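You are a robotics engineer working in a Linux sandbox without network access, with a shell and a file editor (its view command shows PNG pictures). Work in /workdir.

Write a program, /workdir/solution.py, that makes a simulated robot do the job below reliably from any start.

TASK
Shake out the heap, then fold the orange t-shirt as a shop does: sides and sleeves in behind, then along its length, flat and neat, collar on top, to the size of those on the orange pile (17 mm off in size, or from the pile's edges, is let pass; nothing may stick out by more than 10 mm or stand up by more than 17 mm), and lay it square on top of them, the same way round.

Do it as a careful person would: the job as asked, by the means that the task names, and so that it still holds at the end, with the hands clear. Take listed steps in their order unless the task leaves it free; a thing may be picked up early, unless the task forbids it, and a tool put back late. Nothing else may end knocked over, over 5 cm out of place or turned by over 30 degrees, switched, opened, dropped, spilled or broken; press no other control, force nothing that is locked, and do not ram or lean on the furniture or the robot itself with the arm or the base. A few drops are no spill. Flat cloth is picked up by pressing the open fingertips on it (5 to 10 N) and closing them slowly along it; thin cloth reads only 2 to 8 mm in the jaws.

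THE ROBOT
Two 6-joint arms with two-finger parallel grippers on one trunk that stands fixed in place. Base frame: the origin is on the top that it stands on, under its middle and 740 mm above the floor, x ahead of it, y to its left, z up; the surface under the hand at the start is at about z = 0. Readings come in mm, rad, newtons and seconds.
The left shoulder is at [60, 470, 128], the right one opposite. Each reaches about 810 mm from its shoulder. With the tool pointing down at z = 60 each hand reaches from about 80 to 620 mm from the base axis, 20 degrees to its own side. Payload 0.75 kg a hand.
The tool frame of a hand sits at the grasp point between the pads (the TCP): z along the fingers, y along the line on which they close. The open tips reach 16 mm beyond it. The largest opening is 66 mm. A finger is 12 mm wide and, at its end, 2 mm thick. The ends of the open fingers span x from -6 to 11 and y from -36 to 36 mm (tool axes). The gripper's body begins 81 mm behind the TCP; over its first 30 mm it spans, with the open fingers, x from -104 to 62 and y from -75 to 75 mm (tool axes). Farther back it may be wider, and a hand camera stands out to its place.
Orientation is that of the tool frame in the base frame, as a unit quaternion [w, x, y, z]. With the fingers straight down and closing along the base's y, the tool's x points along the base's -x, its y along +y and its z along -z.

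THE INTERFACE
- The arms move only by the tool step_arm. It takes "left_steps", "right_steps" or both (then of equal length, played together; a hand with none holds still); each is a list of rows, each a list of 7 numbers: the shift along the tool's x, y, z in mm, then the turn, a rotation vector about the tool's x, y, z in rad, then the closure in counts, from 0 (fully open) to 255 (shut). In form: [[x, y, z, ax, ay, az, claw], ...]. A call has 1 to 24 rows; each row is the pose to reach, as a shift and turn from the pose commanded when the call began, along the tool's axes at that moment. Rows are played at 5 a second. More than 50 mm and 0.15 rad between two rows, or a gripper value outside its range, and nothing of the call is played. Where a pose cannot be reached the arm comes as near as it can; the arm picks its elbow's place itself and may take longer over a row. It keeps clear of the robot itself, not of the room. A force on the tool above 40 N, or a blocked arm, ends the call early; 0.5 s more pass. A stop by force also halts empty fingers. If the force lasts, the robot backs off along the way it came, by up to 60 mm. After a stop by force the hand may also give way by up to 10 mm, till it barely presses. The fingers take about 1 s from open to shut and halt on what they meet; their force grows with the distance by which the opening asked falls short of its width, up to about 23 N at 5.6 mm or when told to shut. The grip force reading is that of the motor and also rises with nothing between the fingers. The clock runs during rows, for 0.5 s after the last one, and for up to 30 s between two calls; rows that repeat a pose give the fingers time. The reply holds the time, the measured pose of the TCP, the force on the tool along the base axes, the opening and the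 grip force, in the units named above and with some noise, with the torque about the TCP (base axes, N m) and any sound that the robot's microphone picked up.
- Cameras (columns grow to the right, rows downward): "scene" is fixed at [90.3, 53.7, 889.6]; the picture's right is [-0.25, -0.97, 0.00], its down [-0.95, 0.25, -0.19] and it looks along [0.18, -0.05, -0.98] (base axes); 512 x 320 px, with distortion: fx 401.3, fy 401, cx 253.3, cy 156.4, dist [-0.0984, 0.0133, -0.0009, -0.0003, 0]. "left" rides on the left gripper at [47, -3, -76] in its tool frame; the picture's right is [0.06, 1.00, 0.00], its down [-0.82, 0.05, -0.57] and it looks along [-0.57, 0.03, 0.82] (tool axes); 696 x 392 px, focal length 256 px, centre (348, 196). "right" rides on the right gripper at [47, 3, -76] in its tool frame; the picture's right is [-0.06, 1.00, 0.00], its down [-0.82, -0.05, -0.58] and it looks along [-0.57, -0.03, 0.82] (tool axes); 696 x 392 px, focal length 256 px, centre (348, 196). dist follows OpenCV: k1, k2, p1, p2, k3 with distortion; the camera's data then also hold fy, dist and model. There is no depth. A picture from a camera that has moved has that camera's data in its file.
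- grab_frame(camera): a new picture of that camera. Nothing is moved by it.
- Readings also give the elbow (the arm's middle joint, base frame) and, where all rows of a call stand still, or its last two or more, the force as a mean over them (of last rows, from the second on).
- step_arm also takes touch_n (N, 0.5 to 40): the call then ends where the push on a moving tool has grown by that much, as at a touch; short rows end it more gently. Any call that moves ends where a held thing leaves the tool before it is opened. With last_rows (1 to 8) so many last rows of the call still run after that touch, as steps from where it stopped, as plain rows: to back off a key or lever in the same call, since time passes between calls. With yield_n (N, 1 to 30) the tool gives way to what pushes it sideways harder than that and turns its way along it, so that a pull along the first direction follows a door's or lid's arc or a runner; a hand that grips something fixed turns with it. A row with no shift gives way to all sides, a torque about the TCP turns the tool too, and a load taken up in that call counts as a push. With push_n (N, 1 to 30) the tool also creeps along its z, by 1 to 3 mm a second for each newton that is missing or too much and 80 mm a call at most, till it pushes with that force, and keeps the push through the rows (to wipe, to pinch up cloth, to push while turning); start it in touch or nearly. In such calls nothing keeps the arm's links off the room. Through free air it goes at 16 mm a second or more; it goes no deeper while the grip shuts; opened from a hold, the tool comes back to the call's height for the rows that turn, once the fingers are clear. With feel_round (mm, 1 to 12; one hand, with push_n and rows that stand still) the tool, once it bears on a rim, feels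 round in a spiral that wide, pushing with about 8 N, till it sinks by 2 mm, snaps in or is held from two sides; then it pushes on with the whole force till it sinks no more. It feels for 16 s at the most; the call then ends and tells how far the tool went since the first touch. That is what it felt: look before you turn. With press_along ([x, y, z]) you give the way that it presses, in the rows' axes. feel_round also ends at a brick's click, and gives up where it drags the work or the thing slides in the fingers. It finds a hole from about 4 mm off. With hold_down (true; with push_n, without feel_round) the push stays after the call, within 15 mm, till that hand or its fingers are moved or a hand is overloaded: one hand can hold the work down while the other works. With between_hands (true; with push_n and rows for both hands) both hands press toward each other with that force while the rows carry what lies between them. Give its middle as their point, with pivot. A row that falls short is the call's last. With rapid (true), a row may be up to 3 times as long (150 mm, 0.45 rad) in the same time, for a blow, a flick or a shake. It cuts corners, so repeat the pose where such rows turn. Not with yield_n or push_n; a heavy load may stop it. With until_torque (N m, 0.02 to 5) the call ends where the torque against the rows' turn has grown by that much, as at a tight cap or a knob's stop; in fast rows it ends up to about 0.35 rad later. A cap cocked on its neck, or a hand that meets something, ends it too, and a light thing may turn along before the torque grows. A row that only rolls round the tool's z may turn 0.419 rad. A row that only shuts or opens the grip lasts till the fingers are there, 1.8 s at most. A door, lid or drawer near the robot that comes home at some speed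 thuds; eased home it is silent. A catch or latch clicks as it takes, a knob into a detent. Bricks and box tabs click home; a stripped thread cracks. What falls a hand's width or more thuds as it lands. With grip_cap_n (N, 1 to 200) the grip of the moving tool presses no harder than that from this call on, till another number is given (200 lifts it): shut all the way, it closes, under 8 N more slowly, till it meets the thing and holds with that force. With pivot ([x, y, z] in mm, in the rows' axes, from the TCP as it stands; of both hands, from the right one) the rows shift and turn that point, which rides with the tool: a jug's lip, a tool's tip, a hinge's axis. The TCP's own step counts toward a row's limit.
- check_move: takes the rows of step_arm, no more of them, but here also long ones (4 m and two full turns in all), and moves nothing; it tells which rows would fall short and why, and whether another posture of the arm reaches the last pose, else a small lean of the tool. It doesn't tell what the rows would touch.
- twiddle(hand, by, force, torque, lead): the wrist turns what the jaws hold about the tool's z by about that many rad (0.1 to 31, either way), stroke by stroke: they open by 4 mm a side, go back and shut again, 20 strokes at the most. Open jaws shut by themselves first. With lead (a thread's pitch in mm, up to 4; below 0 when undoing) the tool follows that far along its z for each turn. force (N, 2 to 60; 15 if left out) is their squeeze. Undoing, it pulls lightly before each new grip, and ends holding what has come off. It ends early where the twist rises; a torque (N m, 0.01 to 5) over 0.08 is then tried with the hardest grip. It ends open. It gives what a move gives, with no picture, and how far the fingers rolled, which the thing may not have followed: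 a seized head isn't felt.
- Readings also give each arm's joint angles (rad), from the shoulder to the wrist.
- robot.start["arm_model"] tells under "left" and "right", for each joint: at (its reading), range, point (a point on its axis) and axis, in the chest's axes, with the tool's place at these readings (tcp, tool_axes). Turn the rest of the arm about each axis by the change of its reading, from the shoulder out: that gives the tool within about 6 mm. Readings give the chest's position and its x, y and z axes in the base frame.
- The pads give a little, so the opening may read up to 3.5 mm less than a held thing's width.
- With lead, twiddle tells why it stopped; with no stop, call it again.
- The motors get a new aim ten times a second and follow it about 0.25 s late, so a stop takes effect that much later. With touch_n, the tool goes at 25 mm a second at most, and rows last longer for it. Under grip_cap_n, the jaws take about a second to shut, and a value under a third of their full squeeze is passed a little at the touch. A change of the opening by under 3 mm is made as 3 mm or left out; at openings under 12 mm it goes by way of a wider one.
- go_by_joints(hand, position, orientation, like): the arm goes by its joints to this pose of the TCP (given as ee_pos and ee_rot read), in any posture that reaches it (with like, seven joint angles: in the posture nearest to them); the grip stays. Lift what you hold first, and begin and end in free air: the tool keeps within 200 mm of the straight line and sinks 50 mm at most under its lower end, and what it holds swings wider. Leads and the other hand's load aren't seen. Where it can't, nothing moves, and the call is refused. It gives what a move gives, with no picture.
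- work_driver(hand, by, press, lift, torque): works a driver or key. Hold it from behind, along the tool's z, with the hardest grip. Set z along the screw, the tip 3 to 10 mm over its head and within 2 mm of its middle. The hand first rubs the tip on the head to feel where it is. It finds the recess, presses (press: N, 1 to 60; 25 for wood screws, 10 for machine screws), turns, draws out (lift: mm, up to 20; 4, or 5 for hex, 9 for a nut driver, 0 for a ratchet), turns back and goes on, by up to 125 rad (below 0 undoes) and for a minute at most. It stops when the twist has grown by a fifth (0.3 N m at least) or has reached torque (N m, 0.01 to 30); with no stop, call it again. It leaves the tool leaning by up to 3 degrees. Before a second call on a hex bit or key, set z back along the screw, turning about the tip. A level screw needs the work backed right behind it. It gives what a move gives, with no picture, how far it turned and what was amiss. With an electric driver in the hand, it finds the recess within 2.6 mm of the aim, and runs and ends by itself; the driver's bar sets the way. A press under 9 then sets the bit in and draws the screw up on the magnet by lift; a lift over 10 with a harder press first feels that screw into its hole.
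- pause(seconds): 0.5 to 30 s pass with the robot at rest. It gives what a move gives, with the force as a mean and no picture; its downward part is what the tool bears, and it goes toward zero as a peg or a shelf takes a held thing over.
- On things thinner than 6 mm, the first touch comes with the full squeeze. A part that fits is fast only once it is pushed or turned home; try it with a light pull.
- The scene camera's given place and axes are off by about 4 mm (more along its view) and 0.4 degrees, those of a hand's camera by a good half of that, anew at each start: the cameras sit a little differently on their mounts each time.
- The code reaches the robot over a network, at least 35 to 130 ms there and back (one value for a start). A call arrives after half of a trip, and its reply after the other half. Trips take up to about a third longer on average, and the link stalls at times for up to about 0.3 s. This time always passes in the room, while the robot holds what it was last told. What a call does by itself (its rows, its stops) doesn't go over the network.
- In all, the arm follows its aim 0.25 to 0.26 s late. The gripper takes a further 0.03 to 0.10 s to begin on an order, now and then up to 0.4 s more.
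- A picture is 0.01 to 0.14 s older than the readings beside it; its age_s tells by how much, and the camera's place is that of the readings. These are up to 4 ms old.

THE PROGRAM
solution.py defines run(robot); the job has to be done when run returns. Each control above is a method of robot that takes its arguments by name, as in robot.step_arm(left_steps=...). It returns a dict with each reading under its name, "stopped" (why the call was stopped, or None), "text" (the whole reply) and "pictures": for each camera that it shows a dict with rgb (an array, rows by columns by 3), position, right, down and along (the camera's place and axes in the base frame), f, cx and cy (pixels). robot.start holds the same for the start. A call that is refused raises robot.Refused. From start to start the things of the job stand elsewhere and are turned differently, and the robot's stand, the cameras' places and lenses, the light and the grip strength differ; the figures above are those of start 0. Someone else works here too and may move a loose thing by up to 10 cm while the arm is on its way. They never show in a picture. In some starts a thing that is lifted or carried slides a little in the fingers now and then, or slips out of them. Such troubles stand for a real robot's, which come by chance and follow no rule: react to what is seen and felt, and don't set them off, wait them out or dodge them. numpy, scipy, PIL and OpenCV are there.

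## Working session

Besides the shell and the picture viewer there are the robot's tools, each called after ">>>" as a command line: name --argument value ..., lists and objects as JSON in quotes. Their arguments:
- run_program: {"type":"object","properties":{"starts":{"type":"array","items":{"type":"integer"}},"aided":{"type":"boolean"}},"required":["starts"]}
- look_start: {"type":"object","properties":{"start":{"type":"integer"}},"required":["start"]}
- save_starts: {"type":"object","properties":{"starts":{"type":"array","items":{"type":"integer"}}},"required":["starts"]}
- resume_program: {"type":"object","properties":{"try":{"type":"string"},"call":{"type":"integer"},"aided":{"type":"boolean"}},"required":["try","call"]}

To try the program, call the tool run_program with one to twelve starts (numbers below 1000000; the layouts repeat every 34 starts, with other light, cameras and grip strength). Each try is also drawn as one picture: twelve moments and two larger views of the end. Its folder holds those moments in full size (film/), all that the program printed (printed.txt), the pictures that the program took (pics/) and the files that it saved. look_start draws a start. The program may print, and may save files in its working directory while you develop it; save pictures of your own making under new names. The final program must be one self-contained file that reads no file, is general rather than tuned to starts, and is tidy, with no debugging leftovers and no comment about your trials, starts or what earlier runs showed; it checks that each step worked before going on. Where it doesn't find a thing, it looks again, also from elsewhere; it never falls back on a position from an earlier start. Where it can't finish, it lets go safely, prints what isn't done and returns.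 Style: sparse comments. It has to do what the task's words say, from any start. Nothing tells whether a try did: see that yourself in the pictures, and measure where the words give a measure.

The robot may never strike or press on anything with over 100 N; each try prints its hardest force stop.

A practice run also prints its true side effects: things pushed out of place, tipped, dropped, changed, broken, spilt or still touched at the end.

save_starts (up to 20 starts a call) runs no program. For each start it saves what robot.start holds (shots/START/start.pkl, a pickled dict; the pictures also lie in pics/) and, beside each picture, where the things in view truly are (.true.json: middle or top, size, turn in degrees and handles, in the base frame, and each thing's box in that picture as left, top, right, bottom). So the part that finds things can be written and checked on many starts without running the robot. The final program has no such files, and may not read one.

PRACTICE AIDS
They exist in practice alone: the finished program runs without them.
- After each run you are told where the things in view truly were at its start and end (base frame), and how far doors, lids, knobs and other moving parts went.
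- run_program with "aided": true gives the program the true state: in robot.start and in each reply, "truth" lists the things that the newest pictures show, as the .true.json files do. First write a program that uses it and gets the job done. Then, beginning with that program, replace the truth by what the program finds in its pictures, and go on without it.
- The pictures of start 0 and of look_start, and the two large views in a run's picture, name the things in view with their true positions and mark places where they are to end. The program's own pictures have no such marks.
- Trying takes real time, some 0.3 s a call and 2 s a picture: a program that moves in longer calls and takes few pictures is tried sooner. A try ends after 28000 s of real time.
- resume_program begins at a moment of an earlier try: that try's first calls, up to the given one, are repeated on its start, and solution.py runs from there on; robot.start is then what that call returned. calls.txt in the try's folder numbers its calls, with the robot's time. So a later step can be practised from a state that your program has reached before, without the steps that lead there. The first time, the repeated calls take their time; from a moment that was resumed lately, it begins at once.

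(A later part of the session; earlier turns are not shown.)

View /workdir/view/a.png

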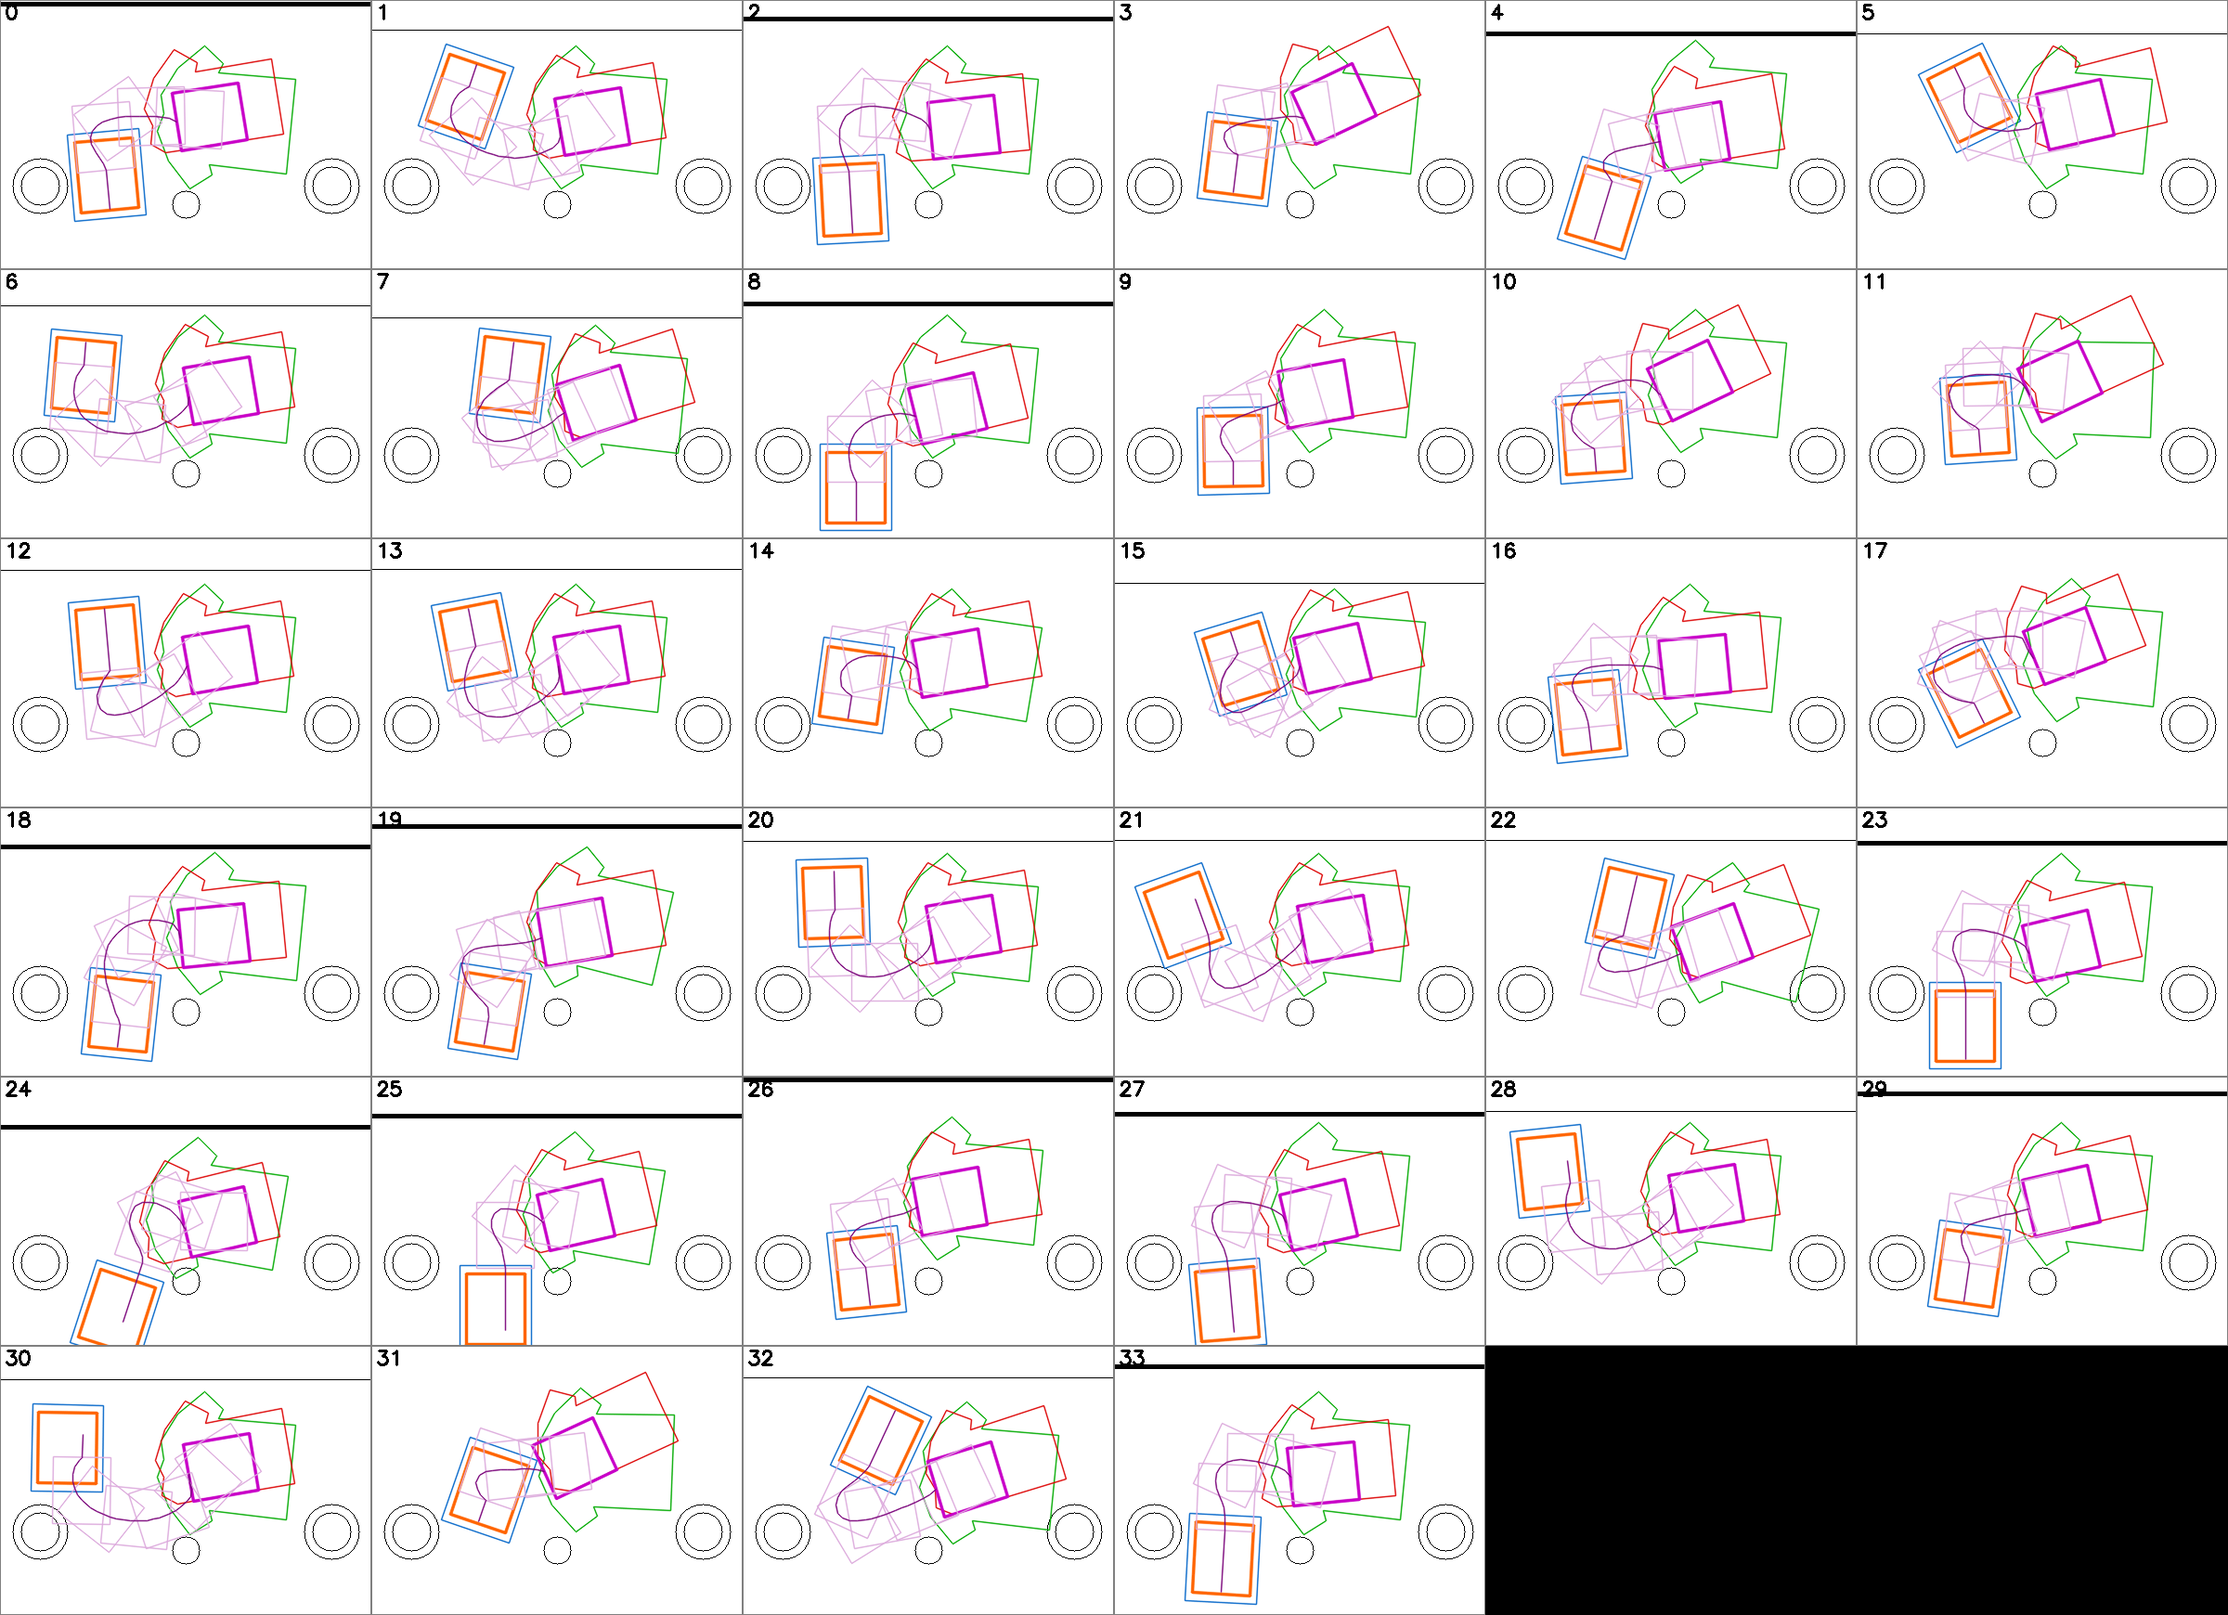

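```bash
cd /workdir; grep -n "def route" -A45 g/f_job.py
```

```text
28:def route(F, goal, via, lead, n=60):
29-    """The frames of a shirt's fold on its way from F to the goal, while the point that it turns about runs along a Bezier curve.
30-
31-    The shirt turns ahead of the curve by as much as two hands can draw it crabwise."""
32-    start, end = F.moved(AXLE), goal.moved(AXLE)
33-    points = np.stack([P.origin for P in (start, start.moved(-np.minimum(norm(end.origin - start.origin) / 4, 50)),
34-                                          Frame((start.origin + end.origin) / 2 + via, 0), end.moved(lead), end)])
35-    t = np.linspace(0, 1, n + 1)[:, None]
36-
37-    def bezier(P):
38-        k = np.arange(len(P))
39-        return np.tensordot([math.comb(k[-1], i) for i in k] * t**k * (1 - t) ** k[::-1], P, 1)
40-
41-    yaw = angle_of(bezier(np.diff(points, axis=0))) + math.pi / 2
42-    ahead = VAR["crab"] * np.tanh(wrap(goal.yaw - yaw).T / VAR["crab"]) * np.minimum(2.5 * t[:, 0], 1)
43-    return Frame(bezier(points), yaw + ahead.T).moved(-AXLE)
44-
45-
46-def spaced(path):
47-    """The frames of a route, some 25 mm of the hand's way apart."""
48-    way = np.cumsum(norm(np.diff(path.origin, axis=0)))
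49-    picks = np.searchsorted(way, np.linspace(0, way[-1], 2 + int(way[-1] / 25))[1:] - 1e-6) + 1
50-    return [Frame(path.origin[k], path.yaw[k]) for k in picks]
51-
52-
53-class Job(Hands):
54-    """The steps of the task. Left and right are swapped if need be, so that the pile always lies to the left."""
55-
56-    def overhead(self, h, point):
57-        """A picture from the hand's camera, held over a point with the fingers swung out of its view."""
58-        yaw, pitch, z = (a.ravel() for a in np.meshgrid(np.arange(-2.4, 1.3, 0.3), (-0.8, -0.6, -0.4), (380, 420, 460)))
59-        R, out = tool(yaw * SIDE[h], pitch), point - SHOULDER[h][:2]
60-        point = point - unit(out) * max(norm(out) - 500, 0)
61-        tips = np.column_stack([np.tile(point, (len(z), 1)), z]) - R @ EYE
62-        P = self.room.best({h: (tips, R, 40 * (pitch + 0.8) + 0.1 * (460 - z) + 4 * abs(yaw + 0.9))}, via=())[h].but(grip=OPEN)
63-        self.travel({h: P}, {h: P, "n": 2})
64-        return Picture(self.picture(h))
65-
66-    def survey(self):
67-        self.park()
68-        pictures = [Picture(self.picture("scene"))]
69-        pile = spot_pile(pictures)
70-        for x, h in itertools.product((120, 330), HANDS):
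71-            if not pile:
72-                pictures.append(self.overhead(h, vec(x, 230 * SIDE[h])))
73-                self.park()
```

```bash
cd /workdir; cat g/a_core.py; cat g/z_debug.py
```

```text
"""Shakes out a t-shirt, folds it as a shop does and lays it on the pile. Lengths in mm, angles in rad."""
import contextlib
import itertools
import math
import re

import cv2
import numpy as np
from scipy.spatial.transform import Rotation

HANDS = ("left", "right")
SIDE = {"left": 1, "right": -1}
SHOULDER = {"left": np.array([60.0, 470.0, 128.0]), "right": np.array([60.0, -470.0, 128.0])}
MAST_TOP = np.array([-140.0, 0.0, 680.0])
X, Y = np.eye(2)
DOWN = np.diag([-1.0, 1.0, -1.0])
OPEN, SHUT = 0, 255
TIP = 16.0
EYE = np.array([47.0, 0.0, -92.0])
# The gripper and wrist as balls, in tool axes from the fingertips.
BALLS = np.array([(0, 57, -112), (0, -57, -112), (-80, 0, -120), (-80, 0, -152), (40, 0, -100), (0, 0, -120), (0, 0, -170), (0, 0, -216)], float)
RADII = np.array([24, 24, 29, 30, 24, 40, 40, 42], float)

# Landmarks of the flat shirt as (from the hem, from the centre line).
HEM, ARMPIT, CUFF_LOW, CUFF, SEAM, COLLAR, NAPE = np.array(
    [(0, 154), (250, 150), (238, 180), (305, 232), (385, 150), (430, 58), (414, 0)], float)
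# Length and width of a folded shirt, of the pile's outline without the collar's points, and of the board under it.
FOLDED, PILE, BOARD = np.array([(229, 189), (212, 178), (280, 230)], float)
PILE_TOP = 50.0
# The size folded to, and how far from the fold a folded shirt turns when it is towed by that.
LENGTH, WIDTH, AXLE = 226.0, 182.0, 160.0


class Failed(Exception):
    pass


def vec(*a):
    return np.array(a, float)


def xyz(p, z):
    return vec(p[0], p[1], z)


def norm(v):
    return np.linalg.norm(v, axis=-1)


def unit(v):
    return v / max(norm(v), 1e-9)


def wrap(a):
    return (a + math.pi) % (2 * math.pi) - math.pi


def heading(a):
    return np.stack([np.cos(a), np.sin(a)], -1)


def angle_of(v):
    return np.arctan2(v[..., 1], v[..., 0])


def left_of(u):
    return np.stack([-u[..., 1], u[..., 0]], -1)


def turned(v, angle):
    return math.cos(angle) * v + math.sin(angle) * left_of(v)


def counts(width):
    return SHUT * (1 - width / 66)


def spin(axes, *angles):
    angles = np.stack(np.broadcast_arrays(*angles), -1)
    return Rotation.from_euler(axes, angles.reshape(-1, len(axes))).as_matrix().reshape(*angles.shape[:-1], 3, 3)


def tool(yaw, pitch=0.0):
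    """Tool axes facing `yaw`, jaws closing across it, the fingers swung forward by `pitch`."""
    return spin("ZY", yaw, -pitch) @ DOWN


def edge_tool(yaw, facing, lean, pitch=0.0):
    """Jaws closing along `yaw`, the fingers leaning that way; facing +1 faces to the right of it."""
    return spin("ZY", yaw, -lean) @ tool(-facing * math.pi / 2, pitch)


def swung(R, toward, angle):
    """The tool axes R with the fingers swung toward a level direction."""
    return Rotation.from_rotvec(angle * vec(toward[1], -toward[0], 0)).as_matrix() @ R


def turn_between(a, b):
    return Rotation.from_matrix(a.T @ b).as_rotvec()


class Frame:
    """Table axes: v points along `yaw`, u to the left of it."""

    def __init__(self, origin, yaw):
        self.origin, self.yaw = np.asarray(origin, float), yaw
        self.v = heading(yaw)
        self.u = left_of(self.v)

    def at(self, s, t):
        return self.origin + np.multiply.outer(s, self.u) + np.multiply.outer(t, self.v)

    def of(self, p):
        return (p - self.origin) @ self.u, (p - self.origin) @ self.v

    def moved(self, s, t=0.0, turn=0.0):
        return Frame(self.origin + np.asarray(s)[..., None] * self.u + np.asarray(t)[..., None] * self.v, self.yaw + turn)

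    def ways(self, ways):
        """Fingertips and tool axes given in this frame's axes, in the base's."""
        tips, R, cost = ways
        Q = spin("ZY", self.yaw, 0)[..., None, :, :]
        return (Q @ tips[..., None])[..., 0] + (self.origin @ np.eye(2, 3))[..., None, :], Q @ R, cost


class Pose:
    """Where the fingertips are, the tool's axes and the closure."""

    def __init__(self, tip, R, grip=SHUT):
        self.tip, self.R, self.grip = np.array(tip, float), np.array(R, float), grip

    def but(self, by=(0, 0, 0), grip=None):
        return Pose(self.tip + by, self.R, self.grip if grip is None else grip)

    def toward(self, other, t):
        R = self.R @ Rotation.from_rotvec(t * turn_between(self.R, other.R)).as_matrix()
        return Pose(self.tip + t * (other.tip - self.tip), R, self.grip + t * (other.grip - self.grip))

    @property
    def tcp(self):
        return self.tip - TIP * self.R[:, 2]


class Arms:
    """Base-frame motion on top of step_arm. When mirrored, left and right swap in all that is read and sent."""

    def __init__(self, robot):
        self.robot, self.now = robot, robot.start
        self.flip, self.name = vec(1, 1, 1), {h: h for h in HANDS}
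        self.cmd = {h: self.measured(h, OPEN if self.opening(h) > 30 else SHUT) for h in HANDS}

    def mirror(self):
        m = vec(1, -1, 1)
        other = dict(zip(HANDS, HANDS[::-1]))
        self.flip, self.name = self.flip * m, {h: self.name[other[h]] for h in HANDS}
        self.cmd = {other[h]: Pose(P.tip * m, P.R * np.outer(m, m), P.grip) for h, P in self.cmd.items()}

    def read(self, h, what):
        return np.array(self.now[f"{self.name[h]}_{what}"], float)

    def measured(self, h, grip=SHUT):
        R = Rotation.from_quat(np.roll(self.read(h, "ee_rot"), -1)).as_matrix() * np.outer(self.flip, self.flip)
        return Pose(self.read(h, "ee_pos") * self.flip + TIP * R[:, 2], R, grip)

    def tip(self, h):
        return self.measured(h).tip

    def force(self, h):
        return self.read(h, "force") * self.flip

    def opening(self, h):
        return float(self.read(h, "opening"))

    def picture(self, camera):
        camera = self.name.get(camera, camera)
        cam = dict(self.robot.grab_frame(camera=camera)["pictures"][camera])
        return {**cam, **{k: np.array(cam[k], float) * self.flip for k in ("position", "right", "down", "along")}}

    def rows(self, legs, step, turn):
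        """Cuts legs ({hand: Pose}, with an optional least row count "n") into rows."""
        hands = [h for h in HANDS if any(h in leg for leg in legs)]
        at, rows = {h: self.cmd[h] for h in hands}, []
        for leg in legs:
            to = {h: leg.get(h, at[h]) for h in hands}
            n = max([leg.get("n", 1)] + [math.ceil(max(
                norm(to[h].tcp - at[h].tcp) / step, norm(turn_between(at[h].R, to[h].R)) / turn) - 1e-6) for h in hands])
            rows += [{h: at[h].toward(to[h], (k + 1) / n) for h in hands} for k in range(n)]
            at = to
        return rows

    def go(self, *legs, **options):
        """Plays the legs; False if the arms were stopped or fell short."""
        step, turn = (135, 0.4) if options.get("rapid") else (44, 0.135)
        rows = [{h: within_reach(h, P) for h, P in row.items()} for row in self.rows(legs, step, turn)]
        rows = self.rows(rows, step + 4, turn + 0.01)
        return all(self.play(rows[k:k + 24], **options) for k in range(0, len(rows), 24))

    def play(self, rows, **options):
        steps = {}
        for h in rows[0]:
            c = self.cmd[h]
            steps[self.name[h] + "_steps"] = [
                [*map(float, c.R.T @ (r[h].tcp - c.tcp) * self.flip),
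                 *map(float, turn_between(c.R, r[h].R) * self.flip * self.flip[1]), int(round(r[h].grip))] for r in rows]
        way = options.get("press_along", vec(0, 0, 1))
        if "press_along" in options:
            options["press_along"] = [float(v) for v in way * self.flip]
        self.now = self.robot.step_arm(**steps, **options)
        stopped, text = self.now["stopped"], self.now["text"]
        short = [int(k) for k in re.findall(r"out of reach[^\n]*?row (\d+)", text)]
        for h in rows[0]:
            last = rows[min(short) - 1 if short else -1][h]
            if stopped or self.name[h] + " hand out of reach" in text:
                last = self.measured(h, last.grip)
            elif "push_n" in options:
                down = last.R @ way
                last = last.but(by=down * (self.tip(h)[2] - 9 - last.tip[2]) / down[2])
            self.cmd[h] = last
        trace(self, rows, options)  # DEBUG
        return not (stopped or short)


import json
import time

T0 = time.time()
VAR = {"width": 56, "inset": 17, "open": 28, "free": 36, "cuff": 10, "sleeve": (26, 12), "roll": 26, "arc": 1.5, "crab": 0.35, "tight": 800, "low": 70, "tow": 35, "gain": 0.8, "near": 0.08, "askew": 60, "rounds": 4, "cap": 175, "axle": 160.0, "hem": 12, "line": 0,
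       "angle": math.pi / 2, "corner": 24, "bite": 56, "seam": 50, "loft": 0.8, "flip": 0.7, "apart": 4, "tuck": 0.6, "taut": 2, "land": 19}
VARIANTS = []
JOB = []


def log(*a):
    with open("log.txt", "a") as f:
        print(*a, file=f)


def tag(name):
    log("==", name, JOB[1])
    if name in ("heap", "dropped", "flat") and JOB[0].now["time"] > VAR["cap"]:
        raise TimeoutError


def snap(job, name, *cams):
    job.picture("scene")
    tag(name)
    for cam in cams:
        job.picture(cam)


def begin(robot, job):
    JOB[:] = job, 0
    picture = job.picture

    def counted(camera):
        JOB[1] += camera == "scene"
        return picture(camera)
    job.picture = counted
    if VARIANTS:
        seed = int(np.asarray(robot.start["pictures"]["scene"]["position"]).dot([7, 13, 29]))
        VAR.update(VARIANTS[IDS.get(seed, seed) % len(VARIANTS)])
    globals()["AXLE"] = VAR["axle"]
    log("VAR", VAR)


def trace(arms, rows, options):
    n = arms.now
    s = f"[t={n['time']:.1f} r={time.time()-T0:.0f}] {len(rows)}r {[k for k in options] or ''}"
    for h in rows[0]:
        w = rows[-1][h].tip
        s += f" | {h[0]} {np.round(w).astype(int).tolist()} e{np.round(arms.tip(h)-w).astype(int).tolist()} op {arms.opening(h)} F{np.round(arms.force(h)).astype(int).tolist()}"
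    log(s.replace(", ", ","))
    at = [{h: r.get(h, arms.cmd[h]) for h in HANDS} for r in rows]
    P = {h: (np.array([r[h].tip for r in at]), np.array([r[h].R for r in at])) for h in HANDS}
    m = {h: arms.room.margin(h, *P[h]) for h in rows[0]}
    m["gap"] = gap(*P.values())
    for k, v in m.items():
        if v.min() < 2:
            log("    TIGHT", k, round(v.min()), "row", v.argmin(), [at[v.argmin()][h].tip.round().tolist() for h in HANDS if k in (h, "gap")])
    for line in n["text"].split("\n"):
        if line and not line.startswith(("left_", "right_", "time", "chest", "left joints", "right joints")):
            log("    !", line)
    for t in n.get("truth") or []:
        if t["name"] == "orange t-shirt":
            log("    truth", str((np.array(t["own_corners"] + [t["neck"]]) * arms.flip).astype(int).tolist()).replace(" ", ""), "open", t["lies_open"], "top", t["top_z"])
    rec = {k: v for k, v in n.items() if k not in ("pictures", "text")}
    rec["cmd"] = {h: [arms.cmd[h].tip.tolist(), arms.cmd[h].R.tolist(), arms.cmd[h].grip] for h in HANDS}
    with open("data.jsonl", "a") as f:
        f.write(json.dumps(rec, default=lambda o: np.asarray(o).tolist()) + "\n")


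IDS = {}
```

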